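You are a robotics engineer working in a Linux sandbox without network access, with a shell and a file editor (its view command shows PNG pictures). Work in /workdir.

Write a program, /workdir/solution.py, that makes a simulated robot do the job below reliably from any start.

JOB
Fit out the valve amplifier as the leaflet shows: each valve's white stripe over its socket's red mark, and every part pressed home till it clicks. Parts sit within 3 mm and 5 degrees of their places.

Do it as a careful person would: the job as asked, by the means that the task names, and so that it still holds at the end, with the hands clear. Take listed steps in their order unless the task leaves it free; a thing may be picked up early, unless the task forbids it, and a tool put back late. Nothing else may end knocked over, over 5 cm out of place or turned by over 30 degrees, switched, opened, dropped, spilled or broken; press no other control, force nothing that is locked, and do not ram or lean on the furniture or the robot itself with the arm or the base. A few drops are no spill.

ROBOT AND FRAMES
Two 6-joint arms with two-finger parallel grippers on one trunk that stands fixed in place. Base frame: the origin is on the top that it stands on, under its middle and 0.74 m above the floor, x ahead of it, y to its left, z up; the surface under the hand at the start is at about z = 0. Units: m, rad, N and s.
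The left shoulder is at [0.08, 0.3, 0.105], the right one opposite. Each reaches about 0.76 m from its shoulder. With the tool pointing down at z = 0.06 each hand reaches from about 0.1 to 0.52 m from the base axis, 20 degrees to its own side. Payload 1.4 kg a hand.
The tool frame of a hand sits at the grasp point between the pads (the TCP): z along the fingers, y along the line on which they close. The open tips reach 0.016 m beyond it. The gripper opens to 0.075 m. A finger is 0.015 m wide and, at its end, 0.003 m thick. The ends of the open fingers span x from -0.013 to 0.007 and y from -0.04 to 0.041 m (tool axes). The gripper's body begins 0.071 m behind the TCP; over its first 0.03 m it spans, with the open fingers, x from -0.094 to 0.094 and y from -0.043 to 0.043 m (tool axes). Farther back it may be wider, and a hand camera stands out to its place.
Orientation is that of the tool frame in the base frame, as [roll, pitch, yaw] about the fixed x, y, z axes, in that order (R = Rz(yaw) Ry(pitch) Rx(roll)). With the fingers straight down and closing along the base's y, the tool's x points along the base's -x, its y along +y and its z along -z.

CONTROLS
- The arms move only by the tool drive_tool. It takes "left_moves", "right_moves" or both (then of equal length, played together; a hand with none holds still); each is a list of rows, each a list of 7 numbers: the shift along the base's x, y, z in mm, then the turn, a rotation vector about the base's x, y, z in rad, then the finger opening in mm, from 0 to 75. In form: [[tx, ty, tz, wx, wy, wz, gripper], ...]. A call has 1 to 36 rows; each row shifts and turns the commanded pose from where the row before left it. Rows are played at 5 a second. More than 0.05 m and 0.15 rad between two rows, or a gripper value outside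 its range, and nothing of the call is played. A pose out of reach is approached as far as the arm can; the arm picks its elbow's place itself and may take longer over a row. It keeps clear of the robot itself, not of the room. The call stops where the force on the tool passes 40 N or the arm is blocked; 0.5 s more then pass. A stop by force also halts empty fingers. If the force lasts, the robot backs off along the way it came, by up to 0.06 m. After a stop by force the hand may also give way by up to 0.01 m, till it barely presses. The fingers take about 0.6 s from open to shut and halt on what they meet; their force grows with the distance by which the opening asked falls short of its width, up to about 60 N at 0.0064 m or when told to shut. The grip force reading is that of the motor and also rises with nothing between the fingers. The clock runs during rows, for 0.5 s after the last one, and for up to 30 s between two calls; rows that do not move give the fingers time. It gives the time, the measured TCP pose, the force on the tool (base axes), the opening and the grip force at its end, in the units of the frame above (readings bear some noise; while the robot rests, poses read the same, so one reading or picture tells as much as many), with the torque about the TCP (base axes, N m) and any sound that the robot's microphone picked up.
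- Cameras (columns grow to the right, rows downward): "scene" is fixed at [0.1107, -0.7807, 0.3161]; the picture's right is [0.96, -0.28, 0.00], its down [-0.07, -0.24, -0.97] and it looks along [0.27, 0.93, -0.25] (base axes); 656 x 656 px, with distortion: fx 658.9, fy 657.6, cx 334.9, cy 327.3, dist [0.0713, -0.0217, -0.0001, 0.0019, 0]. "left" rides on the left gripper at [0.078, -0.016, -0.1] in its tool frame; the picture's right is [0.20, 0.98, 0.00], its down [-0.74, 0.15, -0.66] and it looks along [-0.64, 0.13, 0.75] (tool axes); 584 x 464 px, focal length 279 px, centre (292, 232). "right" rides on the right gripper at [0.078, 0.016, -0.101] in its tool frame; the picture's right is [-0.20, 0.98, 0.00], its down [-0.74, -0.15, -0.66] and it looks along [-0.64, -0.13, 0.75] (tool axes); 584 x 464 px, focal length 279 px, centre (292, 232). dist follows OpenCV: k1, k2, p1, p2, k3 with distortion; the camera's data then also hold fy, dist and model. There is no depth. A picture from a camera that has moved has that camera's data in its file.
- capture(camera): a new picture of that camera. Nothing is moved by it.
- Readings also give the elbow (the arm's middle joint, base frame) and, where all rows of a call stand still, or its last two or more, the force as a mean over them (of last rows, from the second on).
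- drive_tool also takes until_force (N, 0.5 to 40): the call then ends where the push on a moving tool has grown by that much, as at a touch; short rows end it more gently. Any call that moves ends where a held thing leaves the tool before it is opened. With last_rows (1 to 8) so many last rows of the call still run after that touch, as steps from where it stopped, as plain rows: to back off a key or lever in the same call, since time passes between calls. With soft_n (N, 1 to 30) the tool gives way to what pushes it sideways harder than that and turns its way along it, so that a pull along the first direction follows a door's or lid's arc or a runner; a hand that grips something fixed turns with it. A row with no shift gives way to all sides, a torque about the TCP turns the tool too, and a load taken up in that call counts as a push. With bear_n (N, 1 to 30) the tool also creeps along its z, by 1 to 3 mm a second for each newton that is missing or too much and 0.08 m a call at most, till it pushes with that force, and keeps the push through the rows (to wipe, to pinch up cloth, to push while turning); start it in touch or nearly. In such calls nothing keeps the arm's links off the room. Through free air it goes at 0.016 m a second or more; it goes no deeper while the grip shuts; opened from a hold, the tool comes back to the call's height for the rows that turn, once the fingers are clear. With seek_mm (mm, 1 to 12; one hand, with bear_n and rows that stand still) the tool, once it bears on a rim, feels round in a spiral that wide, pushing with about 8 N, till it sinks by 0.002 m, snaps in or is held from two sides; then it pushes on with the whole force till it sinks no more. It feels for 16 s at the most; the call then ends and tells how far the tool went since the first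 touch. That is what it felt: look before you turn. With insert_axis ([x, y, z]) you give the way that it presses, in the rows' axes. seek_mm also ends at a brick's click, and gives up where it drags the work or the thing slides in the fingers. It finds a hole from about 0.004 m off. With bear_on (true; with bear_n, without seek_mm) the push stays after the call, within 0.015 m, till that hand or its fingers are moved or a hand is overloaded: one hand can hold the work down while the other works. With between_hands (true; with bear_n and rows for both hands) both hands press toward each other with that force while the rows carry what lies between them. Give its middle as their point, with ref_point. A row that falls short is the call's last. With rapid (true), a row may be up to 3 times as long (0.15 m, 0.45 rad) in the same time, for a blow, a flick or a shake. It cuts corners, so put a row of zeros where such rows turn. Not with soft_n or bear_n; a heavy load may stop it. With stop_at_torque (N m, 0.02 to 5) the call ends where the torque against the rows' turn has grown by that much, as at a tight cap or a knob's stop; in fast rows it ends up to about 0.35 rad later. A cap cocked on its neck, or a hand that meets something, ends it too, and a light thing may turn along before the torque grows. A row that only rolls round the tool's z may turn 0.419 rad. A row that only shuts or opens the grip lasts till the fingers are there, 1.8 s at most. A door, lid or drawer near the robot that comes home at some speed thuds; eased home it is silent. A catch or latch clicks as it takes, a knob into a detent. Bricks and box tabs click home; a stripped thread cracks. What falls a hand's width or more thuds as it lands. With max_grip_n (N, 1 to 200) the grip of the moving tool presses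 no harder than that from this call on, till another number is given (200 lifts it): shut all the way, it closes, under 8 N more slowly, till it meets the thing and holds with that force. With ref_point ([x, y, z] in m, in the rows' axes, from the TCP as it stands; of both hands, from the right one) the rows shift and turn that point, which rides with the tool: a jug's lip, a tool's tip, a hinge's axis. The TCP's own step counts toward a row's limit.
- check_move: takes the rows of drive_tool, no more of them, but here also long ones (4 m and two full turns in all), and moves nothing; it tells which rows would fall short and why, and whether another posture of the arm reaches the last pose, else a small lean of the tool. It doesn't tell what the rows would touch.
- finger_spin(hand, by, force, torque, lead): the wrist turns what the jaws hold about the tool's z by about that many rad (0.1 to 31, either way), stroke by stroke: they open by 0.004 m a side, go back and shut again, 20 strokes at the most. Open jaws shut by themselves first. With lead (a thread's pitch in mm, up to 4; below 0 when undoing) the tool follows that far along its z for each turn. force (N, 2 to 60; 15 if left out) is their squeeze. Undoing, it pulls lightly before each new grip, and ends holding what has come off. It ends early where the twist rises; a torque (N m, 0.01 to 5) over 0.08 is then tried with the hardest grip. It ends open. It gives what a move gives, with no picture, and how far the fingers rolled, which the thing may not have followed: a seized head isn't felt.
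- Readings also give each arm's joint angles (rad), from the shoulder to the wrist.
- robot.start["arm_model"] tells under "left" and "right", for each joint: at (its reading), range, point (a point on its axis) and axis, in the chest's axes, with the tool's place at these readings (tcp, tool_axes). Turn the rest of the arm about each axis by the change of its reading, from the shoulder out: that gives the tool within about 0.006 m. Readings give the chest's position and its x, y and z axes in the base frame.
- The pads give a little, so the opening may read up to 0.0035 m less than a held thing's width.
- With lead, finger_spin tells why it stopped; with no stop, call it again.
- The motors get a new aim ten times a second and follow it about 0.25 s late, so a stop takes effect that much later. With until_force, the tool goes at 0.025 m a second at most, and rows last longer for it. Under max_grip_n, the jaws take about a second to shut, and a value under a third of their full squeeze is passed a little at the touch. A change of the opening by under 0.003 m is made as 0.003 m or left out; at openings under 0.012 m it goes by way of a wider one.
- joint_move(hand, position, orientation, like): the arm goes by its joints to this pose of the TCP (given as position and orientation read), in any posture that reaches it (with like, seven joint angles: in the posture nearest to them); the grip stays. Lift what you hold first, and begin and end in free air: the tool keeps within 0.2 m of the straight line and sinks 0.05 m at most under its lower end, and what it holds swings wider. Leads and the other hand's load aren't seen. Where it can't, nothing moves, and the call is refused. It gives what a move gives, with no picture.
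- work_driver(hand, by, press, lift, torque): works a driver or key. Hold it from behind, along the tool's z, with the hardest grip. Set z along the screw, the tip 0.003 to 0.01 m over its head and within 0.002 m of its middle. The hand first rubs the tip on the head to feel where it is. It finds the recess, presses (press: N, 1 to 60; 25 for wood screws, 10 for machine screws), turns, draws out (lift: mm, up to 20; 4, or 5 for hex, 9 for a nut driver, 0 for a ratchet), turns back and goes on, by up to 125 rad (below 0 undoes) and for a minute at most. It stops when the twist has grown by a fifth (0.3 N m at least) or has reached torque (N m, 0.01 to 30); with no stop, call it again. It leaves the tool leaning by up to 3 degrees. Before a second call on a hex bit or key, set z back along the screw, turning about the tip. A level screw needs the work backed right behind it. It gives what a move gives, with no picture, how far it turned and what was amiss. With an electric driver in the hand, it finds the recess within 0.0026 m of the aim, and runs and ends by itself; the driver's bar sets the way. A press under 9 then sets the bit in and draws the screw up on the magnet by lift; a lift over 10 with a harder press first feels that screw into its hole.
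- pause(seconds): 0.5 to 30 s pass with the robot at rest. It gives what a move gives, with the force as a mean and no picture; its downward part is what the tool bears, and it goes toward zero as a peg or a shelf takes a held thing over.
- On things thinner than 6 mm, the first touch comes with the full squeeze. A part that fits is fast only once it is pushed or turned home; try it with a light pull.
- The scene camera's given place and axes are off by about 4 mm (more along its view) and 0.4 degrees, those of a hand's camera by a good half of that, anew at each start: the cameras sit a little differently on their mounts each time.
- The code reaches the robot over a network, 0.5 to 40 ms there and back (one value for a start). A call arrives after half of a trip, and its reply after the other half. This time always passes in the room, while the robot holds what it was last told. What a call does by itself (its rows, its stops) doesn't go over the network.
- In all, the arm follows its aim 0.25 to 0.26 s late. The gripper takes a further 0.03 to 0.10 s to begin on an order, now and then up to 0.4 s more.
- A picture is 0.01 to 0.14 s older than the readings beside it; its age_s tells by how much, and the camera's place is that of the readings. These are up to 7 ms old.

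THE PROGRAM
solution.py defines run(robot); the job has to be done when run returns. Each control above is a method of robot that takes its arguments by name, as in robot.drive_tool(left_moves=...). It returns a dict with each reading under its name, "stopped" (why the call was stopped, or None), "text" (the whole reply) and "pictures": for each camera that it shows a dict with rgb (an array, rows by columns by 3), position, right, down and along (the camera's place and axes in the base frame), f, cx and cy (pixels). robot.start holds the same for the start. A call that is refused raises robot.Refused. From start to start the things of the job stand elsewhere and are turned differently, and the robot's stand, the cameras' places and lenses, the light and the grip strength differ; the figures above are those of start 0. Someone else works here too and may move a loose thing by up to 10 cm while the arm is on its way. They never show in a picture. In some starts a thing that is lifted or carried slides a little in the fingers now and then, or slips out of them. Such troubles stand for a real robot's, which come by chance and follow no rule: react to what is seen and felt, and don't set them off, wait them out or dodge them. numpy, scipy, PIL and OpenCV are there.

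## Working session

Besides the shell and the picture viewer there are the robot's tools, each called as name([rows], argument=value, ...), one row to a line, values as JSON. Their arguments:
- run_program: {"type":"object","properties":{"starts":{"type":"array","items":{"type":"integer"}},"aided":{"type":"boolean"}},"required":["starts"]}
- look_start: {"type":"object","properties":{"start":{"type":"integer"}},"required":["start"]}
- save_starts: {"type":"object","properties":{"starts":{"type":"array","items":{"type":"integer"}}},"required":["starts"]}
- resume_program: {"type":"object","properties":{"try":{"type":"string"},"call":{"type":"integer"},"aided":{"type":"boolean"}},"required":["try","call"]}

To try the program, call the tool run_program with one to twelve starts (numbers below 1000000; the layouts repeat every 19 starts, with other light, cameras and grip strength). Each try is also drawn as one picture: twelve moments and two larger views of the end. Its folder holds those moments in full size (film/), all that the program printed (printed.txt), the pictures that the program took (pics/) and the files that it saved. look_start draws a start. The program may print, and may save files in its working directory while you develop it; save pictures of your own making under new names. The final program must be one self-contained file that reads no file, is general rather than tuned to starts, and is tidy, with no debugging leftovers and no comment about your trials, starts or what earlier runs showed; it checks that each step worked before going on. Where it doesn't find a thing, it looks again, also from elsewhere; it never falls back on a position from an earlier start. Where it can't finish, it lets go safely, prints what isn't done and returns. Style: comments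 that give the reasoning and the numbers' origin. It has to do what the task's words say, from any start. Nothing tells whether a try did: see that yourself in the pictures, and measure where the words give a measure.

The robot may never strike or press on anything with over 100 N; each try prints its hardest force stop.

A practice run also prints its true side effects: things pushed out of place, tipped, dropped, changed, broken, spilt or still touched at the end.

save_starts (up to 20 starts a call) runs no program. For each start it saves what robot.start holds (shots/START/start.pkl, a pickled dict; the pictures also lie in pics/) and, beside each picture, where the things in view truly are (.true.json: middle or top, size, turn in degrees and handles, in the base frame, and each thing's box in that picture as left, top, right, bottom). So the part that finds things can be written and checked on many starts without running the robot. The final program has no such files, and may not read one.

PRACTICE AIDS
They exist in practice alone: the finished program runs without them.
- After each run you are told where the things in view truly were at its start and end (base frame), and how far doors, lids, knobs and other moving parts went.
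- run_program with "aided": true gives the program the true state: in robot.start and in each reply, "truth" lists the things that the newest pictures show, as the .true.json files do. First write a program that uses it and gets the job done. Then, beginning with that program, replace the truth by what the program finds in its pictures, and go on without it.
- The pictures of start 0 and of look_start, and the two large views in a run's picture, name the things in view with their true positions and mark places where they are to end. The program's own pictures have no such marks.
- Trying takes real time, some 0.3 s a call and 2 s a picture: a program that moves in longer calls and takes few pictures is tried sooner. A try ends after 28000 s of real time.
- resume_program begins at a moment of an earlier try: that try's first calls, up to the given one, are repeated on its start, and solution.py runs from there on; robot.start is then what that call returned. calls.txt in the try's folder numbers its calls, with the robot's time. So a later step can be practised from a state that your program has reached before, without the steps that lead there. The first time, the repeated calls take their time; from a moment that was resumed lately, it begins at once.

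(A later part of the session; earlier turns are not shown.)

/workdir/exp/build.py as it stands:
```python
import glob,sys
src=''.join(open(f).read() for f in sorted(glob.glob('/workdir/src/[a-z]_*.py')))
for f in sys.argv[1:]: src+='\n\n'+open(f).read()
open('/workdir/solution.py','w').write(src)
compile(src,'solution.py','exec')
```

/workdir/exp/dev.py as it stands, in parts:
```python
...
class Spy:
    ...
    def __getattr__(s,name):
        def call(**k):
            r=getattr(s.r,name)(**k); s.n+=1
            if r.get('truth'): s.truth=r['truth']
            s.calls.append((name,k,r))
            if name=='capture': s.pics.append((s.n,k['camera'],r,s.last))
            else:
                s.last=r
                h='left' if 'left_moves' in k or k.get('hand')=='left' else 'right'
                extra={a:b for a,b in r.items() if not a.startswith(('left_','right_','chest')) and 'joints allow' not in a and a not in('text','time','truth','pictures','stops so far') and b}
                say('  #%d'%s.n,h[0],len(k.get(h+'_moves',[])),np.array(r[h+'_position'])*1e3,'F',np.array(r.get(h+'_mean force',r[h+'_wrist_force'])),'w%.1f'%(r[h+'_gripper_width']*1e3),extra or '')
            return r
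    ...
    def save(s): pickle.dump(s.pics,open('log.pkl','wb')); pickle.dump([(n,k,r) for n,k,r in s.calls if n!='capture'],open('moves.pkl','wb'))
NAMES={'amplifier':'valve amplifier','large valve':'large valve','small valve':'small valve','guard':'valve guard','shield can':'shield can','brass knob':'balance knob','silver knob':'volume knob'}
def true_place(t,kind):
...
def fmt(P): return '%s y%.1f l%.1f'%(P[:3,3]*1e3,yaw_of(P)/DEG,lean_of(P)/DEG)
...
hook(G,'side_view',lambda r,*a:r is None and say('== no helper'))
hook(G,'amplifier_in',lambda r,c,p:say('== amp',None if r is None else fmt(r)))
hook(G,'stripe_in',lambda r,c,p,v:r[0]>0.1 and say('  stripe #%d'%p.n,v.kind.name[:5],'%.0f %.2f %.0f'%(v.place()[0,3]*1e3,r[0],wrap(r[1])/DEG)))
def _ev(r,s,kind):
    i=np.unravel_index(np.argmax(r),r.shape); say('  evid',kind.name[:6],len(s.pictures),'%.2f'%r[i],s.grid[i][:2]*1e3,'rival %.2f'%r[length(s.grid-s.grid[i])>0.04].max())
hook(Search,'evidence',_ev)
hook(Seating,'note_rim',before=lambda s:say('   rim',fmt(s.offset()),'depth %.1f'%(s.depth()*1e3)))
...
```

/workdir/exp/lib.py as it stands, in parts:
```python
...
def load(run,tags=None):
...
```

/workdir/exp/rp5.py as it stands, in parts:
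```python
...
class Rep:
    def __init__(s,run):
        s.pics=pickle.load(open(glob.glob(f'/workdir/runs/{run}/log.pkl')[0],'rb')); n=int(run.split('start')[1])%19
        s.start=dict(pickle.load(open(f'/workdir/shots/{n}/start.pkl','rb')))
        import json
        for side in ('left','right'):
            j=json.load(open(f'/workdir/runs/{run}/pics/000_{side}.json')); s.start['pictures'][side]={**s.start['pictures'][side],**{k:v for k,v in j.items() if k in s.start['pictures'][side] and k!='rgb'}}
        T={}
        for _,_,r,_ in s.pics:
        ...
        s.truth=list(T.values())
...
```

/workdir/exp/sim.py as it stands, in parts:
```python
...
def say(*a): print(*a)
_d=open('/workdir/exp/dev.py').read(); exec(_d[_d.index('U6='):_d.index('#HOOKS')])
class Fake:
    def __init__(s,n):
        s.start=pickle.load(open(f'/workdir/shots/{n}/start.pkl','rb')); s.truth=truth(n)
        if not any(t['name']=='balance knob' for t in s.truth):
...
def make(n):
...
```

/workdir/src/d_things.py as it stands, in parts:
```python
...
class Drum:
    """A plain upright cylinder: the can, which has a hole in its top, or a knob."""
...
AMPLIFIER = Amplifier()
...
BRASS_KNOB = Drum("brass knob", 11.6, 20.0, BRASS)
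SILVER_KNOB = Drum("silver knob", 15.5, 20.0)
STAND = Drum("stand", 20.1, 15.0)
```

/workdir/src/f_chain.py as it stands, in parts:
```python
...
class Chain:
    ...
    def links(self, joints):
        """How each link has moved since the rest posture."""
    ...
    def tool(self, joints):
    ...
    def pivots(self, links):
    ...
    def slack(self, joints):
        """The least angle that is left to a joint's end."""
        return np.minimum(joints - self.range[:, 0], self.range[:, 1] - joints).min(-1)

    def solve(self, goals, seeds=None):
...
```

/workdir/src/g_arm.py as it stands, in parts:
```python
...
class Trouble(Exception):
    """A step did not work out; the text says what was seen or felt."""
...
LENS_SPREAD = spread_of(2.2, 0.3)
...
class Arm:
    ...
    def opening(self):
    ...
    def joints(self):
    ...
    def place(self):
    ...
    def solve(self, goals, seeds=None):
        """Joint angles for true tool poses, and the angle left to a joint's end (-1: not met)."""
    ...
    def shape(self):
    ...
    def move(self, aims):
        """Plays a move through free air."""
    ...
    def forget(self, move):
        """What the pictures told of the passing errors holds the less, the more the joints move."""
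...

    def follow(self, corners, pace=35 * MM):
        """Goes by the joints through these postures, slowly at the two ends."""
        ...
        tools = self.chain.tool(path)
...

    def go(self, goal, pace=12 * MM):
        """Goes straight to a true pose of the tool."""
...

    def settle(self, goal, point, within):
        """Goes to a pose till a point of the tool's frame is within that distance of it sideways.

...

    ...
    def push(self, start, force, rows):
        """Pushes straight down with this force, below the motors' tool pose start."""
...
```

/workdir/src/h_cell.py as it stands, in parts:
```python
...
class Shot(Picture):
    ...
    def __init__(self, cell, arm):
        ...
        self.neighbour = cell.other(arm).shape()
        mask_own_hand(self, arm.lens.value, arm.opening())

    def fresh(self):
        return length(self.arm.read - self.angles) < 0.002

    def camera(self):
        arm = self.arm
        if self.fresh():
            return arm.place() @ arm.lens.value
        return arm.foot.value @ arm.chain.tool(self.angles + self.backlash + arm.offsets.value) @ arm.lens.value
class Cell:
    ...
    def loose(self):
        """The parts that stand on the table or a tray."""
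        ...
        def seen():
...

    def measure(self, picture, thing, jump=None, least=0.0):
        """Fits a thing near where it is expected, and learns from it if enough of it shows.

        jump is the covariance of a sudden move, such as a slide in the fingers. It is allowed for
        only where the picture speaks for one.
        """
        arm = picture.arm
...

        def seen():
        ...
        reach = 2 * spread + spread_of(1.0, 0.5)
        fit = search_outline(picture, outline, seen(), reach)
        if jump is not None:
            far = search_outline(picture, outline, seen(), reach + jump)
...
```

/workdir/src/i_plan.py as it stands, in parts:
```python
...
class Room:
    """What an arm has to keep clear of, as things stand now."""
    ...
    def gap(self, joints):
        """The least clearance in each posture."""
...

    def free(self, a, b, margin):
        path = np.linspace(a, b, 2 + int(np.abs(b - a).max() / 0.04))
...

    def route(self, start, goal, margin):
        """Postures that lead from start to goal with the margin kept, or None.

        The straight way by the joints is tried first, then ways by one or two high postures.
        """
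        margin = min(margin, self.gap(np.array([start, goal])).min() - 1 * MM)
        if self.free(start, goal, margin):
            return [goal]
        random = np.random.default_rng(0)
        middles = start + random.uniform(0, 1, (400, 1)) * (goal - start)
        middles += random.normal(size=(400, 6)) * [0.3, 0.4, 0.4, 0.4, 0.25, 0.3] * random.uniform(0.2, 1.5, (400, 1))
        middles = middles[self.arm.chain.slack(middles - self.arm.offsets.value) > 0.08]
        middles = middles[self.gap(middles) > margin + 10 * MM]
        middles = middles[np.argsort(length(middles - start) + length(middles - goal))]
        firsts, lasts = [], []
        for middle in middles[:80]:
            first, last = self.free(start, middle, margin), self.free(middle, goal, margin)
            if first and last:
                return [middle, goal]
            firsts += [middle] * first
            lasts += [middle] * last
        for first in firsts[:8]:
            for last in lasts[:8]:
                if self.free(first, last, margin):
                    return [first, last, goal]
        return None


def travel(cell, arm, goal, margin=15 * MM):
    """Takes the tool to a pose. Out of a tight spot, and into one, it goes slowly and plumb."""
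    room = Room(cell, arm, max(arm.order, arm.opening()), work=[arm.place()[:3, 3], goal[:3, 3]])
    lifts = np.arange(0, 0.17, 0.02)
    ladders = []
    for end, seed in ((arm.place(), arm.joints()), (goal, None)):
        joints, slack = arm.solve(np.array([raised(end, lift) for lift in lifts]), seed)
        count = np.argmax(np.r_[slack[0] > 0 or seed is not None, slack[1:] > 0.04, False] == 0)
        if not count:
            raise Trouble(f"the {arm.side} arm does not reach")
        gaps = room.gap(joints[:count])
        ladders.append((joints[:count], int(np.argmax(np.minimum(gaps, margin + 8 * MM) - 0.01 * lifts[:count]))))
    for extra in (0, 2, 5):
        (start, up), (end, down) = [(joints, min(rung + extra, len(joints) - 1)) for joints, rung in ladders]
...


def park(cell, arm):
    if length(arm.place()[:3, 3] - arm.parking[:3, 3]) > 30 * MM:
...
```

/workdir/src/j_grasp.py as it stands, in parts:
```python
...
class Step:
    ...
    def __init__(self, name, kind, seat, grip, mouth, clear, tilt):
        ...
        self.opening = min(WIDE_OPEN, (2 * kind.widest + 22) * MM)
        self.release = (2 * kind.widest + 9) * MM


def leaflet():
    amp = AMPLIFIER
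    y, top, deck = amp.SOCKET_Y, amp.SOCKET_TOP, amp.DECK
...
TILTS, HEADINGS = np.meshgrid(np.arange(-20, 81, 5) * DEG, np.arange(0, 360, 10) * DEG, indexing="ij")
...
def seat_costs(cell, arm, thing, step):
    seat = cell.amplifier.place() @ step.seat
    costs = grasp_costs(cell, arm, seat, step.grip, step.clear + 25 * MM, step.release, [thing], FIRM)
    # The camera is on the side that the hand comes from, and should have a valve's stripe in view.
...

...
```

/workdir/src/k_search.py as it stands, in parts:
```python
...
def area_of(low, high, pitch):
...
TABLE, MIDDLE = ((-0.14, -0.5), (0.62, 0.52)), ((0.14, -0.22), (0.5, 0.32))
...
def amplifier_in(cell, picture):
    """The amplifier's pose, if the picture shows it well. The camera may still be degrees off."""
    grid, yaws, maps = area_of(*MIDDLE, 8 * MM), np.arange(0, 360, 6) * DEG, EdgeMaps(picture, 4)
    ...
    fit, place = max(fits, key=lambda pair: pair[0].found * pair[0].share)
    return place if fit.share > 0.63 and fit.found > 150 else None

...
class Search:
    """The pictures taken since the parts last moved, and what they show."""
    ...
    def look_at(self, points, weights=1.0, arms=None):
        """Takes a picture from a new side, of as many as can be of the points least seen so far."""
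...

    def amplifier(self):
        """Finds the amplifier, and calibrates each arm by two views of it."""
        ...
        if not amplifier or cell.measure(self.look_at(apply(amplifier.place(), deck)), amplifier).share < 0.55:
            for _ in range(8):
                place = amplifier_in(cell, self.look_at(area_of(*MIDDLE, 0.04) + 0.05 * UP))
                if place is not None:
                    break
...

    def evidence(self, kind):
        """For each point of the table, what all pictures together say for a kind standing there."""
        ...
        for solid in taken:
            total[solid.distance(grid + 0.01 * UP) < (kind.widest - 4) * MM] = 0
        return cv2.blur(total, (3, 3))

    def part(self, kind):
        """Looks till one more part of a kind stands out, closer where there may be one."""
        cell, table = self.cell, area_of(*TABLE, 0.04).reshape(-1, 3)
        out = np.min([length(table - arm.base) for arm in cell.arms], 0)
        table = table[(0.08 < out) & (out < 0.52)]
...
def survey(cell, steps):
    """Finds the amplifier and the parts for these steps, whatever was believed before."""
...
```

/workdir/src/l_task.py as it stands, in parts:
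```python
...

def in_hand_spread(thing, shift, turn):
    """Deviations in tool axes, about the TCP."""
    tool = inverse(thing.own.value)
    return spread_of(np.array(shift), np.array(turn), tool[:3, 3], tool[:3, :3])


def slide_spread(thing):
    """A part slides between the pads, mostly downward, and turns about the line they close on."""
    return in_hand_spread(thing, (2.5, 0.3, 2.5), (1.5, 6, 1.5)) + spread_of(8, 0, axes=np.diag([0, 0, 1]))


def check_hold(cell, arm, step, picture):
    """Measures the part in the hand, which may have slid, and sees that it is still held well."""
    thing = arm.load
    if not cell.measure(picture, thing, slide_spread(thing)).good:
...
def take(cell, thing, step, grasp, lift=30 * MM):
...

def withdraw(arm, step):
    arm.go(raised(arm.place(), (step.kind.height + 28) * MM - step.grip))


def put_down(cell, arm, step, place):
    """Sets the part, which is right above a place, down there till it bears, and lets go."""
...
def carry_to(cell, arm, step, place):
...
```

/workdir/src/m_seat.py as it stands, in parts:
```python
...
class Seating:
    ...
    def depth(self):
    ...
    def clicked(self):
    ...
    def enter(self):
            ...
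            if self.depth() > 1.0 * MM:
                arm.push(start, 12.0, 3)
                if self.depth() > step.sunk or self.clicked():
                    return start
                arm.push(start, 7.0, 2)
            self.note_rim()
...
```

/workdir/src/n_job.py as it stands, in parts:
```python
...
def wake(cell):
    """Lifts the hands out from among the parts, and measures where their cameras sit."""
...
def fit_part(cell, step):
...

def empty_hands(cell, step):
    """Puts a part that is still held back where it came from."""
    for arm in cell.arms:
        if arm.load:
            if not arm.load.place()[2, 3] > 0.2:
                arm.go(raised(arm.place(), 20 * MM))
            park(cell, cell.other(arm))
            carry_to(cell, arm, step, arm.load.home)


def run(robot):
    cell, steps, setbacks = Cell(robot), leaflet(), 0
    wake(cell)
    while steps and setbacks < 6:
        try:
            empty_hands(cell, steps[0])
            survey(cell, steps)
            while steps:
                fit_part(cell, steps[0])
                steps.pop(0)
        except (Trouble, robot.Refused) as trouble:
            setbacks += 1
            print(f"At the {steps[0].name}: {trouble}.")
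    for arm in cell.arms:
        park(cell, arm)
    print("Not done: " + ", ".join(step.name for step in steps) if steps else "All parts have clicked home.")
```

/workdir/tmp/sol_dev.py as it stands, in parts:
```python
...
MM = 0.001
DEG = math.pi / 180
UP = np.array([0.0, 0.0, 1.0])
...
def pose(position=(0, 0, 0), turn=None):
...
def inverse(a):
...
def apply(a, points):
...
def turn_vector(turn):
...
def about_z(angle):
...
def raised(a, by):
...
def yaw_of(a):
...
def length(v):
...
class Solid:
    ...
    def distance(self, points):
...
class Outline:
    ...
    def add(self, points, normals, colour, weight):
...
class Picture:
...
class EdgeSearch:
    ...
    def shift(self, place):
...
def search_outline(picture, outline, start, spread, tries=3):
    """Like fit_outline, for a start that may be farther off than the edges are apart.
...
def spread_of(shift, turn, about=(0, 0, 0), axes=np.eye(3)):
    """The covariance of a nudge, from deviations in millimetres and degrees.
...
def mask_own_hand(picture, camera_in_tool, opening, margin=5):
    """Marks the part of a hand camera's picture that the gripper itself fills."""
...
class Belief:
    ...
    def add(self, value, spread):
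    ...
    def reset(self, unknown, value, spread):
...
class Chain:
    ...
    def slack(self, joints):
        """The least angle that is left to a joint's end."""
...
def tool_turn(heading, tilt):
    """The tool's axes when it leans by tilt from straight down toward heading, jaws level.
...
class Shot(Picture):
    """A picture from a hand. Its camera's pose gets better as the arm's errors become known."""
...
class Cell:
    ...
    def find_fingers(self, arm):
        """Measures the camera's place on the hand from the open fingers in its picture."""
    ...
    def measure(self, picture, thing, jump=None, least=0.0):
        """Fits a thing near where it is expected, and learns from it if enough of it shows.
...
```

```bash
cd /workdir && awk '/===== balance/{c++} c==1' runs/025_start101/log.txt | grep "brass\|rim\|   in\|^==" | sed 's/sur \[[^]]*\]//' | cut -c1-150 | head -56; awk '/===== volume/{c++} c>=1' runs/025_start101/log.txt | grep "see.*silver\|rim\|   in\|^==\|snap" | sed 's/sur \[[^]]*\]//' | cut -c1-150 | head -40
```

```text
===== balance knob t=534
== take left cost 2.6 tilt 40 heading 70 put 120
  see #263 l brass kno 0.79 49   [256.5 384.4   3.4] y0.0 l0.1 | T [244. 383.   4.] -93.0 0
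  see #266 l brass kno 0.62 39   [256.5 384.6   3.5] y0.0 l0.1 | T [244. 383.   4.] -93.0 0
  see #274 l brass kno 0.83 19   rel [-131.3 -191.8  -16.6] y119.2 l1.3 T [-128.1 -190.5  -17. ] y26 l0
  see #279 l brass kno 0.54 13   rel [10.1 -4.  36.8] y50.7 l2.5 T [12.2 -6.3 37. ] y-42 l0
  see #280 r brass kno 0.88 13   rel [11.  -5.5 37.5] y50.8 l2.6 T [12.2 -6.3 37. ] y-42 l0
  see #287 l brass kno 0.65 16   rel [ 2.7 -2.8 20. ] y49.9 l7.7 T [ 2.6 -1.4 18. ] y-43 l2
  see #288 r brass kno 0.81 19   rel [ 0.7  0.1 19.3] y49.8 l7.2 T [ 2.6 -1.4 18. ] y-43 l2
   rim [ 1.4 -0.4 11.9] y48.8 l0.2 depth 0.1
   rim [-0.1  0.  11.5] y49.0 l0.3 depth 0.5
   rim [-0.7  0.2 11.7] y49.0 l0.4 depth 0.3
  see #296 l brass kno 0.64 14   rel [-0.1  0.8 12.8] y49.6 l1.0 T [ 1.3 -1.  12. ] y-43 l5
  see #297 r brass kno 0.90 20   rel [-0.1  0.6 13.1] y49.6 l0.5 T [ 0.8 -0.1 12. ] y-43 l5
   rim [-0.3 -0.2 12. ] y49.4 l0.3 depth -0.0
   rim [-0.8 -1.1 11.6] y49.4 l0.2 depth 0.4
   rim [-1.  -1.6 11.7] y49.3 l0.3 depth 0.3
  see #305 l brass kno 0.60 13   rel [-1.  -1.3 15. ] y49.7 l0.2 T [ 0.  -2.8 14. ] y-43 l5
  see #306 r brass kno 0.78 16   rel [-0.9 -1.7 15.3] y49.7 l0.4 T [ 0.9 -2.3 14. ] y-43 l5
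   rim [-1.1 -0.4 11.9] y49.6 l0.3 depth 0.1
   rim [-1.  -0.8 11.8] y49.7 l0.3 depth 0.2
   rim [ 0.6 -1.1 11.5] y49.5 l0.2 depth 0.5
  see #314 l brass kno 0.60 13   rel [ 0.5 -0.  14.2] y49.7 l0.5 T [ 1.8 -1.9 13. ] y-43 l5
  see #315 r brass kno 0.86 16   rel [ 0.5 -0.4 14.5] y49.8 l0.3 T [ 1.8 -1.9 14. ] y-43 l5
   rim [ 0.3 -0.6 12. ] y49.7 l0.3 depth 0.0
   rim [ 0.2 -1.3 11.9] y49.9 l0.2 depth 0.1
   rim [ 0.1 -0.4 11.7] y49.9 l0.2 depth 0.3
  see #323 l brass kno 0.63 13   rel [ 0.1  2.9 16.9] y49.8 l1.4 T [ 1.2  1.3 16. ] y-43 l5
  see #324 r brass kno 0.81 17   rel [ 0.5  2.  17.3] y49.9 l0.8 T [ 1.7  0.4 16. ] y-43 l5
   rim [ 0.8 -1.9 12.3] y49.9 l0.3 depth -0.3
   rim [ 1.  -1.7 11.8] y49.8 l0.5 depth 0.2
   rim [-0.3 -1.6 12.1] y49.9 l0.6 depth -0.1
  see #332 l brass kno 0.60 13   rel [-0.4 -1.2 15.1] y50.3 l1.4 T [ 0.4 -1.5 14. ] y-43 l4
  see #333 r brass kno 0.93 19   rel [-1.1 -0.2 14.9] y50.3 l1.5 T [ 0.4 -1.5 14. ] y-43 l4
   rim [-1.4 -2.8 12.6] y50.2 l0.4 depth -0.6
   rim [ 0.7 -0.7 11.8] y50.2 l0.4 depth 0.2
   rim [ 0.4 -1.2 11.9] y49.9 l0.5 depth 0.1
  see #341 l brass kno 0.59 15   rel [-0.8  1.3 15.7] y50.1 l1.9 T [ 1.3 -1.  17. ] y-43 l3
  see #342 r brass kno 0.94 14   rel [-0.3  0.2 16.5] y50.1 l1.9 T [ 1.3 -1.  17. ] y-43 l3
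   rim [ 1.4 -3.8 11.6] y50.1 l0.7 depth 0.4
   rim [ 1.  -0.2 11.3] y50.2 l0.8 depth 0.7
   rim [-1.3 -2.9 11.4] y50.1 l0.7 depth 0.6
  see #350 l brass kno 0.51 12   rel [-2.7  1.1 16.2] y50.0 l0.4 T [-0.5 -2.  18. ] y-43 l1
  see #351 r brass kno 0.93 14   rel [-2.1 -0.1 17. ] y50.0 l0.3 T [-0.5 -2.  18. ] y-43 l1
   rim [ 0.6 -1.3 11.2] y50.5 l0.8 depth 0.8
   rim [-1.4 -0.6 11. ] y50.2 l0.7 depth 1.0
   rim [-0.5 -2.4 11.2] y50.3 l0.4 depth 0.8
== TROUBLE ('the balance knob does not find its way in',) ['run', 'fit_part', 'run', 'enter']
  see #364 l brass kno 0.86 20   rel [-142.9 -187.1  -13.1] y118.3 l1.0 T [-138.6 -186.   -14. ] y25 l2
  evid brass  1 0.09 [274.  40.] rival 0.05
  evid brass  2 0.05 [466. 355.] rival 0.04
  evid brass  3 0.17 [466. 364.] rival 0.15
  evid brass  4 0.29 [397. 370.] rival 0.27
  evid brass  5 0.30 [397. 370.] rival 0.27
  evid brass  6 0.30 [397. 370.] rival 0.27
  evid brass  7 0.30 [397. 370.] rival 0.27
===== volume knob t=902
== take right cost 1.9 tilt -15 heading 0 put 290
  see #469 r silver kn 0.56 42   [ 126.4 -163.8   -0.5] y0.0 l0.1 | T [ 116. -160.    0.] -113.0 0
  see #472 r silver kn 0.52 40   [ 126.8 -163.8   -1.2] y-0.0 l0.1 | T [ 116. -160.    0.] -113.0 0
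  see #476 r silver kn 0.83 33   rel [339.6 -25.8 -31.9] y119.6 l18.3 T [340.6 -31.4 -22. ] y5 l0
== TROUBLE ('the volume knob has slid in the fingers',) ['run', 'fit_part', 'take', 'check_hold']
  see #479 r silver kn 0.86 42   rel [339.5 -35.2 -22.1] y119.3 l1.2 T [338.1 -35.1 -16. ] y5 l17
  see #499 l silver kn 0.42 33   [ 123.7 -156.8    1.5] y0.0 l0.0 | T [ 113. -158.    0.] -116.0 0
  see #497 l silver kn 0.37 28 BAD  [ 123.7 -156.8    1.5] y0.0 l0.0 | T [ 113. -158.    0.] -116.0 0
  see #494 r silver kn 1.00 18   [ 124.4 -158.9    0.7] y0.0 l0.1 | T [ 113. -158.    0.] -116.0 0
===== volume knob t=967
== take right cost 1.8 tilt -15 heading 10 put 290
  see #503 r silver kn 0.52 39   [ 124.2 -160.4   -0.7] y0.0 l0.1 | T [ 113. -158.    0.] -116.0 0
  see #506 r silver kn 0.52 39   [ 124.1 -160.4   -0.5] y-0.0 l0.1 | T [ 113. -158.    0.] -116.0 0
  see #510 r silver kn 0.67 22   rel [338.8 -39.7 -23.6] y118.9 l1.0 T [336.8 -36.9 -23. ] y3 l0
  see #513 r silver kn 0.77 31   rel [ 0.5 -8.5 29.1] y-80.8 l8.3 T [-1.7 -3.9 34. ] y164 l1
  see #514 l silver kn 0.58 12 BAD  rel [ 0.5 -8.5 29.1] y-80.8 l8.3 T [-1.7 -3.9 34. ] y164 l1
  see #521 r silver kn 0.68 29   rel [ 1.6  1.9 15.6] y-81.4 l2.3 T [ 0.2  5.2 19. ] y164 l7
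  see #522 l silver kn 0.59 13   rel [ 1.9  4.  20.4] y-81.3 l3.2 T [ 0.2  5.2 19. ] y164 l7
   rim [ 1.7 -1.1 10.3] y-81.0 l0.3 depth 1.7
   in [ 3.5 -2.1  2.8] y-81.2 l0.6 depth 9.2
== regrip
  see #537 r silver kn 0.48 20   rel [ 1.2 -2.1 -2.5] y-79.9 l2.9 T [0.4 0.7 0. ] y167 l4
  see #538 l silver kn 0.80 26   rel [ 1.1 -0.2  0.6] y-79.9 l0.6 T [0.4 0.7 0. ] y167 l4
  #546 r 5 [315.6  98.9  63.5] F [-0.3 -0.5 14.4] w31.5 {'heard': 'snap'}
== TROUBLE ('the right arm has no free way',) ['run', 'park', 'travel']
== cpu 214
```

```bash
cd /workdir/runs/025_start101 && python3 - <<'E'
import cv2,numpy as np
def crop(n,c,r=130):
    im=cv2.imread('ov_%03d.jpg'%n); x,y=c; return cv2.resize(im[y-r:y+r,x-r:x+r],None,fx=1.5,fy=1.5,interpolation=cv2.INTER_CUBIC)
a=[cv2.resize(cv2.imread('ov_%03d.jpg'%n),None,fx=0.5,fy=0.5) for n in (296,297)]
b=[crop(296,(584,560)),crop(476,(584,560)),crop(513,(584,560))]
top=np.hstack(a); bot=np.hstack(b); bot=cv2.resize(bot,(top.shape[1],bot.shape[0]))
cv2.imwrite('/workdir/tmp/a.png',np.vstack([top,bot]))
E
```

```text
(no output)
```

View /workdir/tmp/a.png

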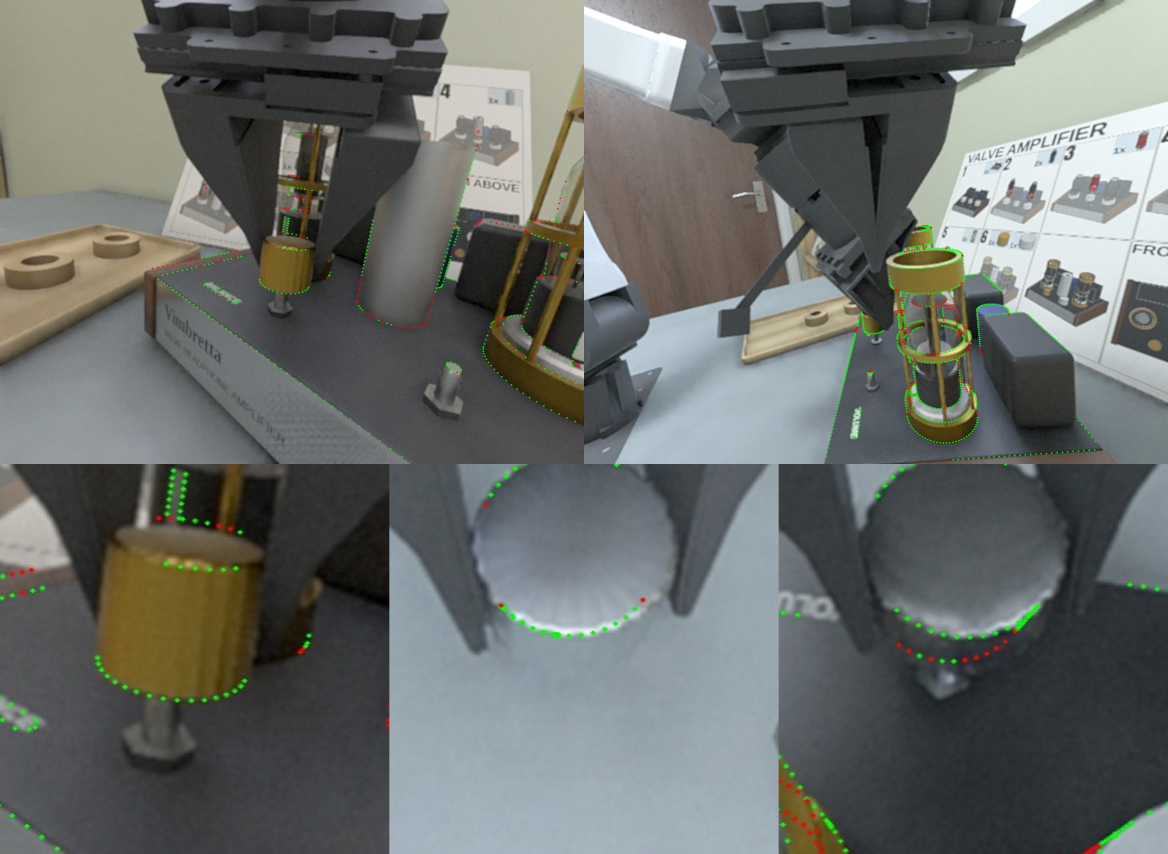

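```bash
cd /workdir/exp && cat > t10.py <<'E'
from sim import *
cell,T=make(5); arm=cell.arms[1]; step=leaflet()[4]; seat=cell.amplifier.place()@step.seat
for h in (0.2,0.22,0.233,0.24,0.26):
  for hd in (210,220,230):
    g=pose(seat[:3,3]+h*UP,tool_turn(hd*DEG+yaw_of(seat),45*DEG)); j,s=arm.solve(g); print(h,hd,j[0],s)
print(arm.chain.range.T)
E
python3 t10.py; awk '/===== shield/{c=1} c' ../runs/025_start100/log.txt | grep "amplifier" | head -3 | cut -c1-170
```

```text
0.2 210 [0.905 0.505 0.843 1.042 1.825 0.263] [0.494]
0.2 220 [0.871 0.47  0.903 0.989 1.68  0.11 ] [0.547]
0.2 230 [ 0.835  0.464  0.914  0.979  1.532 -0.039] [0.557]
0.22 210 [0.905 0.587 0.616 1.187 1.825 0.263] [0.349]
0.22 220 [0.871 0.539 0.704 1.119 1.68  0.11 ] [0.417]
0.22 230 [ 0.835  0.53   0.719  1.107  1.532 -0.039] [0.429]
0.233 210 [0.905 0.753 0.24  1.396 1.825 0.263] [-1.]
0.233 220 [0.871 0.62  0.501 1.241 1.68  0.11 ] [0.295]
0.233 230 [ 0.835  0.607  0.526  1.224  1.532 -0.039] [0.312]
0.24 210 [0.905 0.706 0.318 1.365 1.825 0.263] [-1.]
0.24 220 [0.871 0.722 0.273 1.365 1.68  0.11 ] [-1.]
0.24 230 [ 0.835  0.716  0.285  1.357  1.532 -0.039] [0.179]
0.26 210 [ 0.905  0.917 -0.165  1.634  1.825  0.262] [-1.]
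0.26 220 [ 0.871  0.911 -0.165  1.612  1.68   0.11 ] [-1.]
0.26 230 [ 0.835  0.918 -0.165  1.616  1.532 -0.039] [-1.]
[[-2.583 -1.536  0.035 -1.536  0.035 -2.059]
 [ 3.019  2.059  3.054  1.536  3.107  2.059]]
  see #160 r amplifier 0.68 126  sur [-0.8 -1.   2.4 -0.3  0.2  0.1] [320.3  67.5   0.1] y-178.3 l0.1 | T [328.  73.   0.] -179.0 0
  see #161 l amplifier 0.70 376  sur [-0.6 -0.5  0.  -0.  -0.   0.2] [320.2  67.6   0.1] y-178.3 l0.1 | T [328.  73.   0.] -179.0 0
  see #168 r amplifier 0.59 131  sur [-0.3 -0.9  0.8 -0.1  0.1 -0. ] [320.3  67.6   0.1] y-178.3 l0.1 | T [328.  73.   0.] -179.0 0
```

```bash
cd /workdir && python3 - <<'E'
def sub(f,a,b):
    s=open(f).read(); assert s.count(a)==1,(f,a,s.count(a)); open(f,'w').write(s.replace(a,b))
sub('src/f_chain.py','''        """The least angle that is left to a joint's end."""
        return np.minimum(joints - self.range[:, 0], self.range[:, 1] - joints).min(-1)
''','''        """The least angle that is left to a joint's end. The reach that is left till the arm is
        straight counts as an angle at a lever of 0.2 m."""
        shoulder, elbow, wrist = np.moveaxis(self.pivots(self.links(joints))[..., 1:4, :], -2, 0)
        reserve = length(elbow - shoulder) + length(wrist - elbow) - length(wrist - shoulder)
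        return np.minimum(np.minimum(joints - self.range[:, 0], self.range[:, 1] - joints).min(-1), reserve / 0.2)
''')
sub('src/d_things.py','STAND = Drum("stand", 20.1, 15.0)','STAND = Drum("stand", 20.1, 15.0, hole=10.5)')
E
cat > exp/rp.py <<'E'
from lib import *
import time,json
_d=open('/workdir/exp/dev.py').read()
def say(*a): print(*a)
exec(_d[_d.index('U6='):_d.index('#HOOKS')])
class Rep:
    def __init__(s,run):
        s.pics=pickle.load(open(glob.glob(f'/workdir/runs/{run}/log.pkl')[0],'rb')); n=int(run.split('start')[1])%19
        s.start=dict(pickle.load(open(f'/workdir/shots/{n}/start.pkl','rb')))
        for side in ('left','right'):
            j=json.load(open(f'/workdir/runs/{run}/pics/000_{side}.json')); s.start['pictures'][side]={**s.start['pictures'][side],**{k:v for k,v in j.items() if k in s.start['pictures'][side] and k!='rgb'}}
        s.truth=[]
    def capture(s,camera): return s.cur
def replay(run):
    """yields shots; the amplifier is put in from truth and measured in each"""
    r=Rep(run); cell=Cell(r)
    def shots():
        for i,(n,cam,reply,last) in enumerate(r.pics):
            arm=cell.arms[cam=='right']; before=[a.read for a in cell.arms]
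            cell.take(last); r.cur=reply; r.truth=reply['truth']
            for a,b in zip(cell.arms,before): a.forget(a.read-b)
            if i<2:
                p=Picture(reply['pictures'][cam]); cell.belief.reset(arm.lens,inverse(arm.chain.tool(arm.read))@p.read,LENS_SPREAD)
                cell.find_fingers(arm)
            else:
                p=Shot(cell,arm); p.n=n; p.truth=reply['truth']; yield p
    return r,cell,shots()
def true_amp(r):
    return true_place([t for _,_,x,_ in r.pics for t in x['truth'] if t['name']=='valve amplifier'][0],AMPLIFIER)
E
cat > exp/rp9.py <<'E'
from rp import *
run,lo,hi=sys.argv[1],int(sys.argv[2]),int(sys.argv[3])
r,cell,shots=replay(run); amp=cell.amplifier=cell.add(AMPLIFIER,true_amp(r),spread_of(np.array([10,10,0.3]),np.array([0.1,0.1,3])))
S=Search(cell); T={}
for p in shots:
    if p.n>hi: break
    if p.n<40 or p.n>=lo: cell.measure(p,amp,least=0.6)
    if p.n>=lo:
        S.pictures.append(p)
        for t in p.truth: T[t['name']]=t['centre']
print({k:v for k,v in T.items() if 'knob' in k})
E={k:S.evidence(k) for k in (STAND,BRASS_KNOB,SILVER_KNOB)}
for k,e in E.items():
    e=e.copy()
    for _ in range(5):
        i=np.unravel_index(np.argmax(e),e.shape); near=length(S.grid-S.grid[i])<0.015
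        print(k.name,S.grid[i][:2],['%.2f'%x[near].max() for x in E.values()]); e[length(S.grid-S.grid[i])<0.03]=0
E
grep -n "TROUBLE\|=====" runs/025_start101/log.txt | cut -c1-60 | tail -7; awk '/TROUBLE/{c++} c==1' runs/025_start101/log.txt | grep -o "see #[0-9]*" | uniq | tr '\n' ' ' | cut -c1-300; echo; awk '/TROUBLE/{c++} c==2' runs/025_start100/log.txt | grep -o "see #[0-9]*" | uniq | tr '\n' ' ' | cut -c1-300
```

```text
419:===== balance knob t=534
645:== TROUBLE ('the balance knob does not find its way in',
697:===== balance knob t=798
830:===== volume knob t=902
845:== TROUBLE ('the volume knob has slid in the fingers',) 
874:===== volume knob t=967
968:== TROUBLE ('the right arm has no free way',) ['run', 'p
see #364 see #380 see #382 see #386 see #389 see #391 see #396 see #389 see #398 see #394 see #382 see #401 see #404 see #412 see #416 see #417 see #424 see #425 see #433 see #434 see #442 see #443 see #451 see #452 see #469 see #472 see #476 

see #250 see #263 see #268 see #266 see #263 see #268 see #266 see #263 see #270 see #273 see #270 see #275 see #282 see #284 see #287 see #290 see #294 see #297 see #299 see #301 see #306 
```

```bash
cd /workdir/exp && (python3 rp9.py 025_start101 372 396 > ../tmp/s0.txt & python3 rp9.py 025_start100 258 306 > ../tmp/s1.txt; wait); cat ../tmp/s0.txt ../tmp/s1.txt
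```

```text
{'volume knob': [0.116, -0.16, 0.01], 'balance knob': [0.249, 0.396, 0.014]}
stand [0.472 0.37 ] ['0.38', '0.33', '0.12']
stand [0.331 0.376] ['0.34', '-0.06', '0.00']
stand [0.4   0.373] ['0.32', '0.35', '0.05']
stand [ 0.124 -0.164] ['0.06', '0.05', '0.15']
stand [0.052 0.448] ['0.02', '0.03', '0.03']
brass knob [0.262 0.391] ['-0.15', '0.44', '-0.02']
brass knob [0.397 0.367] ['0.32', '0.35', '0.05']
brass knob [0.466 0.364] ['0.38', '0.33', '0.12']
brass knob [ 0.13  -0.158] ['0.06', '0.05', '0.15']
brass knob [ 0.091 -0.206] ['-0.01', '0.04', '0.03']
silver knob [ 0.127 -0.158] ['0.06', '0.05', '0.15']
silver knob [0.466 0.367] ['0.38', '0.33', '0.12']
silver knob [0.4   0.379] ['0.32', '0.35', '0.05']
silver knob [ 0.088 -0.209] ['-0.01', '0.04', '0.03']
silver knob [ 0.055 -0.26 ] ['-0.00', '0.00', '0.03']
{'volume knob': [0.161, -0.301, 0.01], 'balance knob': [0.249, 0.252, 0.014]}
stand [0.454 0.28 ] ['0.80', '0.57', '0.35']
stand [0.382 0.274] ['0.65', '0.62', '0.11']
stand [0.313 0.262] ['0.63', '0.02', '0.13']
stand [-0.122  0.484] ['0.00', '0.00', '0.00']
stand [-0.14   0.508] ['0.00', '0.00', '0.00']
brass knob [0.238 0.253] ['-0.35', '1.36', '0.05']
brass knob [0.379 0.271] ['0.65', '0.62', '0.11']
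brass knob [0.451 0.277] ['0.80', '0.57', '0.35']
brass knob [0.313 0.262] ['0.63', '0.02', '0.13']
brass knob [0.436 0.172] ['0.00', '0.01', '0.00']
silver knob [0.448 0.28 ] ['0.80', '0.57', '0.35']
silver knob [0.313 0.262] ['0.63', '0.02', '0.13']
silver knob [0.379 0.274] ['0.65', '0.62', '0.11']
silver knob [ 0.16  -0.296] ['-0.03', '-0.01', '0.08']
silver knob [0.238 0.256] ['-0.35', '1.36', '0.05']
```

```bash
cd /workdir && cat > exp/ed.py <<'E'
def sub(f,a,b):
    f='/workdir/'+f; s=open(f).read(); assert s.count(a)==1,(f,a,s.count(a)); open(f,'w').write(s.replace(a,b))
def between(f,a,b,new):
    f='/workdir/'+f; s=open(f).read(); assert s.count(a)==1,(f,a,s.count(a)); i=s.index(a); j=s.index(b,i) if b else len(s); open(f,'w').write(s[:i]+new+s[j:])
E
cd exp && python3 - <<'E'
from ed import *
# route
between('src/i_plan.py','    def free(self, a, b, margin):','def travel','''    def route(self, start, goal, margin):
        """Postures that lead from start to goal, or None.

        Two trees of free ways grow at random from the two ends till they meet. The margin is kept
        everywhere but near an end that is tighter than that.
        """
        ends, random = np.array([start, goal]), np.random.default_rng(0)
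        tight = self.gap(ends) - 1 * MM

        def reach(a, b):
            path = np.linspace(a, b, 2 + int(np.abs(b - a).max() / 0.04))
            needed = np.minimum((tight + 0.03 * length(path[:, None] - ends)).min(1), margin)
            return path[np.argmin(np.r_[self.gap(path[1:]) >= needed[1:], False])]

        def joined(a, b):
            return length(reach(a, b) - b) < 1e-6
        trees = [[start]], [[goal]]
        for turn in range(3000):
            mine, other = trees[turn % 2], trees[1 - turn % 2]
            way = mine[random.integers(len(mine))]
            if turn:
                target = way[-1] + random.uniform(0.05, 0.5) * random.normal(size=6)
                if self.arm.chain.slack(target - self.arm.offsets.value) < 0.1 or target[2] < 0.7:
                    continue
                way = way + [reach(way[-1], target)]
                if length(way[-1] - way[-2]) < 0.05:
                    continue
                mine.append(way)
            nearest = min(other, key=lambda way_there: length(way_there[-1] - way[-1]))
            if joined(way[-1], nearest[-1]):
                corners, route = (way + nearest[::-1])[::-1 if turn % 2 else 1], [start]
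                while len(corners) > 1:
                    skip = next((i for i in range(len(corners) - 1, 1, -1) if joined(corners[0], corners[i])), 1)
                    corners = corners[skip:]
                    route.append(corners[0])
                return route[1:]
        return None


''')
between('src/i_plan.py','    for extra in (0, 2, 5):','def park','''    (start, up), (end, down) = ladders
    route = room.route(start[up], end[down], margin)
    if route is None:
        raise Trouble(f"the {arm.side} arm has no free way")
    if up:
        arm.go(raised(arm.place(), lifts[up]))
    arm.follow(route, room.gap)
    if down:
        arm.go(goal)


''')
between('src/g_arm.py','    def follow(self','    def go(self','''    def follow(self, corners, gap):
        """Goes by the joints through these postures, slowly at the two ends and where the gap is small."""
        corners = np.array([self.aim + self.offsets.value - self.lag, *corners])
        path = np.vstack([np.linspace(a, b, 2 + int(np.abs(b - a).max() / 0.02)) for a, b in zip(corners, corners[1:])])
        tools = self.chain.tool(path)
        turns = length(turn_vector(tools[1:, :3, :3] @ tools[:-1, :3, :3].transpose(0, 2, 1)))
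        steps = np.maximum(length(np.diff(tools[:, :3, 3], axis=0)), 0.3 * turns) + 1e-9
        rows = np.r_[0, np.cumsum(steps / np.clip(1.5 * gap(path[1:]), 10 * MM, 35 * MM))]
        speeds = np.r_[0.4, 0.8, np.ones(int(rows[-1])), 0.8, 0.4]
        marks = rows[-1] * np.cumsum(speeds) / speeds.sum()
        self.move(np.array([np.interp(marks, rows, angles) for angles in path.T]).T - self.offsets.value + self.lag)

''')
sub('src/g_arm.py','''    def settle(self''','''    def rise(self, height):
        """Goes straight up by this much, or as far as the joints allow."""
        goals = np.array([raised(self.place(), lift) for lift in np.linspace(0, height, 12)])
        self.go(goals[np.argmin(np.r_[self.solve(goals[1:], self.joints())[1] > 0.01, False])])

    def settle(self''')
sub('src/l_task.py','''def withdraw(arm, step):
    arm.go(raised(arm.place(), (step.kind.height + 28) * MM - step.grip))


''','')
sub('src/l_task.py','    withdraw(arm, step)\n','    arm.rise(step.exit)\n')
sub('src/m_seat.py','        withdraw(arm, step)\n','        step.done = True\n        arm.rise(step.exit)\n')
sub('src/j_grasp.py','''        self.release = (2 * kind.widest + 9) * MM
''','''        self.release = (2 * kind.widest + 9) * MM
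        # How far the hand has to rise for its fingertips to be well above the part.
        self.exit = (kind.height + 24 - grip) * MM
        self.done = False
''')
sub('src/j_grasp.py','step.grip, step.clear + 25 * MM, step.release','step.grip, max(step.clear + 25 * MM, step.exit), step.release')
# knobs
between('src/l_task.py','def in_hand_spread','def check_hold','''def in_hand_spread(thing, shift, turn):
    """Deviations in tool axes, about the TCP. The turns are those of a part 100 mm tall: a short
    one has less of a lever to be turned by, and its pictures could not tell a turn from a shift."""
    tool = inverse(thing.own.value)
    return spread_of(np.array(shift), np.array(turn) * max(0.25, thing.kind.height / 100), tool[:3, 3], tool[:3, :3])


def slide_spread(thing):
    """A part slides between the pads, mostly downward, and turns about the line they close on."""
    drop = spread_of(min(8, thing.kind.height / 7), 0, axes=np.diag([0, 0, 1]))
    return in_hand_spread(thing, (1.5, 0.3, 1.5), (1.5, 6, 1.5)) + drop


''')
sub('src/h_cell.py','''        mask_own_hand(self, arm.lens.value, arm.opening())
''','''        mask_own_hand(self, arm.lens.value, arm.opening())
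        if arm.load and isinstance(arm.load.kind, Drum):
            # A knob stands out in front of the fingers, whose mask would cover most of it.
            kind = arm.load.kind
            rims = [[(kind.widest + 2) * math.cos(a), (kind.widest + 2) * math.sin(a), z]
                    for a in np.arange(0, 360, 15) * DEG for z in (-2, kind.height + 2)]
            pixels = self.pixels(apply(inverse(arm.lens.value) @ arm.load.own.value, MM * np.array(rims)))
            cv2.fillConvexPoly(self.open, cv2.convexHull(np.rint(pixels).astype(np.int32)), 1)
''')
sub('src/h_cell.py','def measure(self, picture, thing, jump=None, least=0.0):','def measure(self, picture, thing, jump=None, least=0.0, start=None):')
sub('src/h_cell.py','''        only where the picture speaks for one.
''','''        only where the picture speaks for one. start is a pose in the camera's frame to fit from,
        if there is a better one than that expected.
''')
sub('src/h_cell.py','''        fit = search_outline(picture, outline, seen(), reach)
''','''        fit = search_outline(picture, outline, *((seen(), reach) if start is None else (start, spread_of(3, 1))))
''')
# amplifier
sub('src/k_search.py','''"""The amplifier's pose, if the picture shows it well. The camera may still be degrees off."""''','''"""The amplifier's pose on the table and in the camera's frame, if the picture shows it well.

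    The two may disagree, since the camera may still be degrees off.
    """''')
sub('src/k_search.py','return place if fit.share > 0.63 and fit.found > 150 else None','return (place, fit.place) if fit.share > 0.63 and fit.found > 150 else None')
between('src/k_search.py','    def amplifier(self):','    def evidence','''    def sight(self, picture):
        """Learns from the amplifier, if it shows where it is expected or elsewhere."""
        cell = self.cell
        if cell.amplifier and cell.measure(picture, cell.amplifier, least=0.6).good:
            return True
        found = amplifier_in(cell, picture)
        if found is None:
            return False
        spread = spread_of(np.array([20, 20, 0.3]), np.array([0.1, 0.1, 6]))
        if not cell.amplifier:
            cell.amplifier = cell.add(AMPLIFIER, found[0], spread)
        elif picture.arm.calibrations:
            cell.belief.reset(cell.amplifier.own, found[0], spread)
        return cell.measure(picture, cell.amplifier, least=0.6, start=found[1]).good

    def amplifier(self):
        """Finds the amplifier, and sees to it that each arm has been calibrated by two views of it."""
        cell, arms = self.cell, self.cell.arms
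        deck = area_of((-0.11, -0.08), (0.11, 0.08), 0.04) + AMPLIFIER.DECK * MM * UP
        for _ in range(14):
            points = apply(cell.amplifier.place(), deck) if cell.amplifier else area_of(*MIDDLE, 0.04) + 0.05 * UP
            picture = self.look_at(points, arms=arms)
            if self.sight(picture):
                picture.arm.calibrations += 1
                arms = [arm for arm in (picture.arm, cell.other(picture.arm)) if arm.calibrations < 2][:1]
                if not arms:
                    return
        raise Trouble("the amplifier is not to be seen")

''')
sub('src/k_search.py','''            total[solid.distance(grid + 0.01 * UP) < (kind.widest - 4) * MM] = 0
        return cv2.blur(total, (3, 3))
''','''            total[solid.distance(grid + 0.01 * UP) < (kind.widest - 4) * MM] = 0
        total = cv2.blur(total, (3, 3))
        if kind in (BRASS_KNOB, SILVER_KNOB):
            # An empty stand looks much like a knob, but at least as much like itself.
            total[cv2.dilate(self.evidence(STAND), np.ones((11, 11))) > 0.7 * total] = 0
        return total
''')
sub('src/k_search.py','''        for _ in range(8):
            for picture in self.pictures:
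                if picture not in sightings''','''        for _ in range(8):
            for picture in self.pictures:
                if picture not in sightings''')
# wiggle
sub('src/m_seat.py','''                arm.push(start, 12.0, 3)
                if self.depth() > step.sunk or self.clicked():
                    return start
''','''                # Pins whose tips have caught in their holes may still bind till they are turned a little.
                for turn in (0, 3, -3)[:1 + 2 * step.keyed]:
                    turned = pose(start[:3, 3], about_z(turn * DEG) @ start[:3, :3])
                    arm.push(turned, 12.0, 3)
                    if self.depth() > step.sunk or self.clicked():
                        return turned
''')
between('src/n_job.py','def empty_hands',None,'''def empty_hands(cell, step):
    """Puts a part that is still held back where it came from."""
    for arm in cell.arms:
        if arm.load:
            arm.rise(20 * MM)
            park(cell, cell.other(arm))
            carry_to(cell, arm, step, arm.load.home)


def run(robot):
    cell, steps, setbacks = Cell(robot), leaflet(), 0
    wake(cell)
    while steps and setbacks < 8:
        try:
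            empty_hands(cell, steps[0])
            survey(cell, steps)
            for step in steps:
                fit_part(cell, step)
        except (Trouble, robot.Refused) as trouble:
            setbacks += 1
            print(f"Looking again, since {trouble}.")
        steps = [step for step in steps if not step.done]
    for arm in cell.arms:
        park(cell, arm)
    print("Not done: " + ", ".join(step.name for step in steps) if steps else "All parts have clicked home.")
''')
sub('exp/dev.py',"None if r is None else fmt(r)))","None if r is None else fmt(r[0])))")
sub('exp/dev.py',"""def _ev(r,s,kind):
""","""def _ev(r,s,kind):
    if kind is STAND: return
""")
E
cat > t11.py <<'E'
from sim import *
import time
for n in (6,16,2,8):
  cell,T=make(n); steps=leaflet()
  for step in steps:
    thing=[t for t in cell.loose() if t.kind is step.kind][0]
    if 'knob' in step.name:
      for arm in cell.arms:
        c=seat_costs(cell,arm,thing,step)
        if not np.isfinite(c.min()): continue
        i=np.unravel_index(np.argmin(c),c.shape); seat=cell.amplifier.place()@step.seat
        g=pose(seat[:3,3]+(step.grip+step.exit)*UP,tool_turn(HEADINGS[i]+yaw_of(seat),TILTS[i])); j=arm.solve(g)[0][0]
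        room=Room(cell,arm,step.release,work=[g[:3,3],arm.parking[:3,3]]); t=time.time(); r=room.route(j,arm.parked[0],0.015)
        print(n,step.name,arm.side,'%.1f'%c.min(),TILTS[i]/DEG,room.gap(j[None])*1e3,None if r is None else (len(r),round(length(np.diff([j,*r],axis=0)).sum()/length(j-r[-1]),2)),'%.1fs'%(time.time()-t))
    thing.bearer=cell.amplifier; thing.own.value=step.seat
E
python3 t11.py
```

```text
6 balance knob left 1.4 45.0 [14.417] (2, np.float64(1.39)) 0.2s
6 balance knob right 1.5 50.0 [16.023] (2, np.float64(1.43)) 0.4s
6 volume knob left 1.5 50.0 [15.043] (2, np.float64(1.69)) 0.1s
6 volume knob right 1.7 -14.999999999999998 [11.896] (3, np.float64(1.46)) 0.5s
16 balance knob left 1.1 0.0 [8.212] (2, np.float64(1.55)) 0.2s
16 balance knob right 1.4 45.0 [14.417] (2, np.float64(1.65)) 0.1s
16 volume knob left 1.2 5.0 [12.706] (3, np.float64(1.57)) 0.2s
16 volume knob right 1.5 50.0 [15.043] (1, np.float64(1.0)) 0.0s
2 balance knob left 2.1 5.0 [8.864] (3, np.float64(1.37)) 0.2s
2 balance knob right 1.4 45.0 [14.417] (1, np.float64(1.0)) 0.0s
2 volume knob left 1.7 10.0 [8.684] (2, np.float64(1.46)) 0.4s
2 volume knob right 1.2 0.0 [7.45] (1, np.float64(1.0)) 0.0s
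8 balance knob left 1.4 45.0 [14.417] (1, np.float64(1.0)) 0.0s
8 balance knob right 1.6 55.0 [15.386] (2, np.float64(1.32)) 0.6s
8 volume knob left 1.5 50.0 [15.043] (1, np.float64(1.0)) 0.0s
8 volume knob right 2.3 5.0 [8.826] (3, np.float64(2.3)) 0.9s
```

```bash
cd /workdir && python3 exp/build.py exp/dev.py
```

```text
(no output)
```

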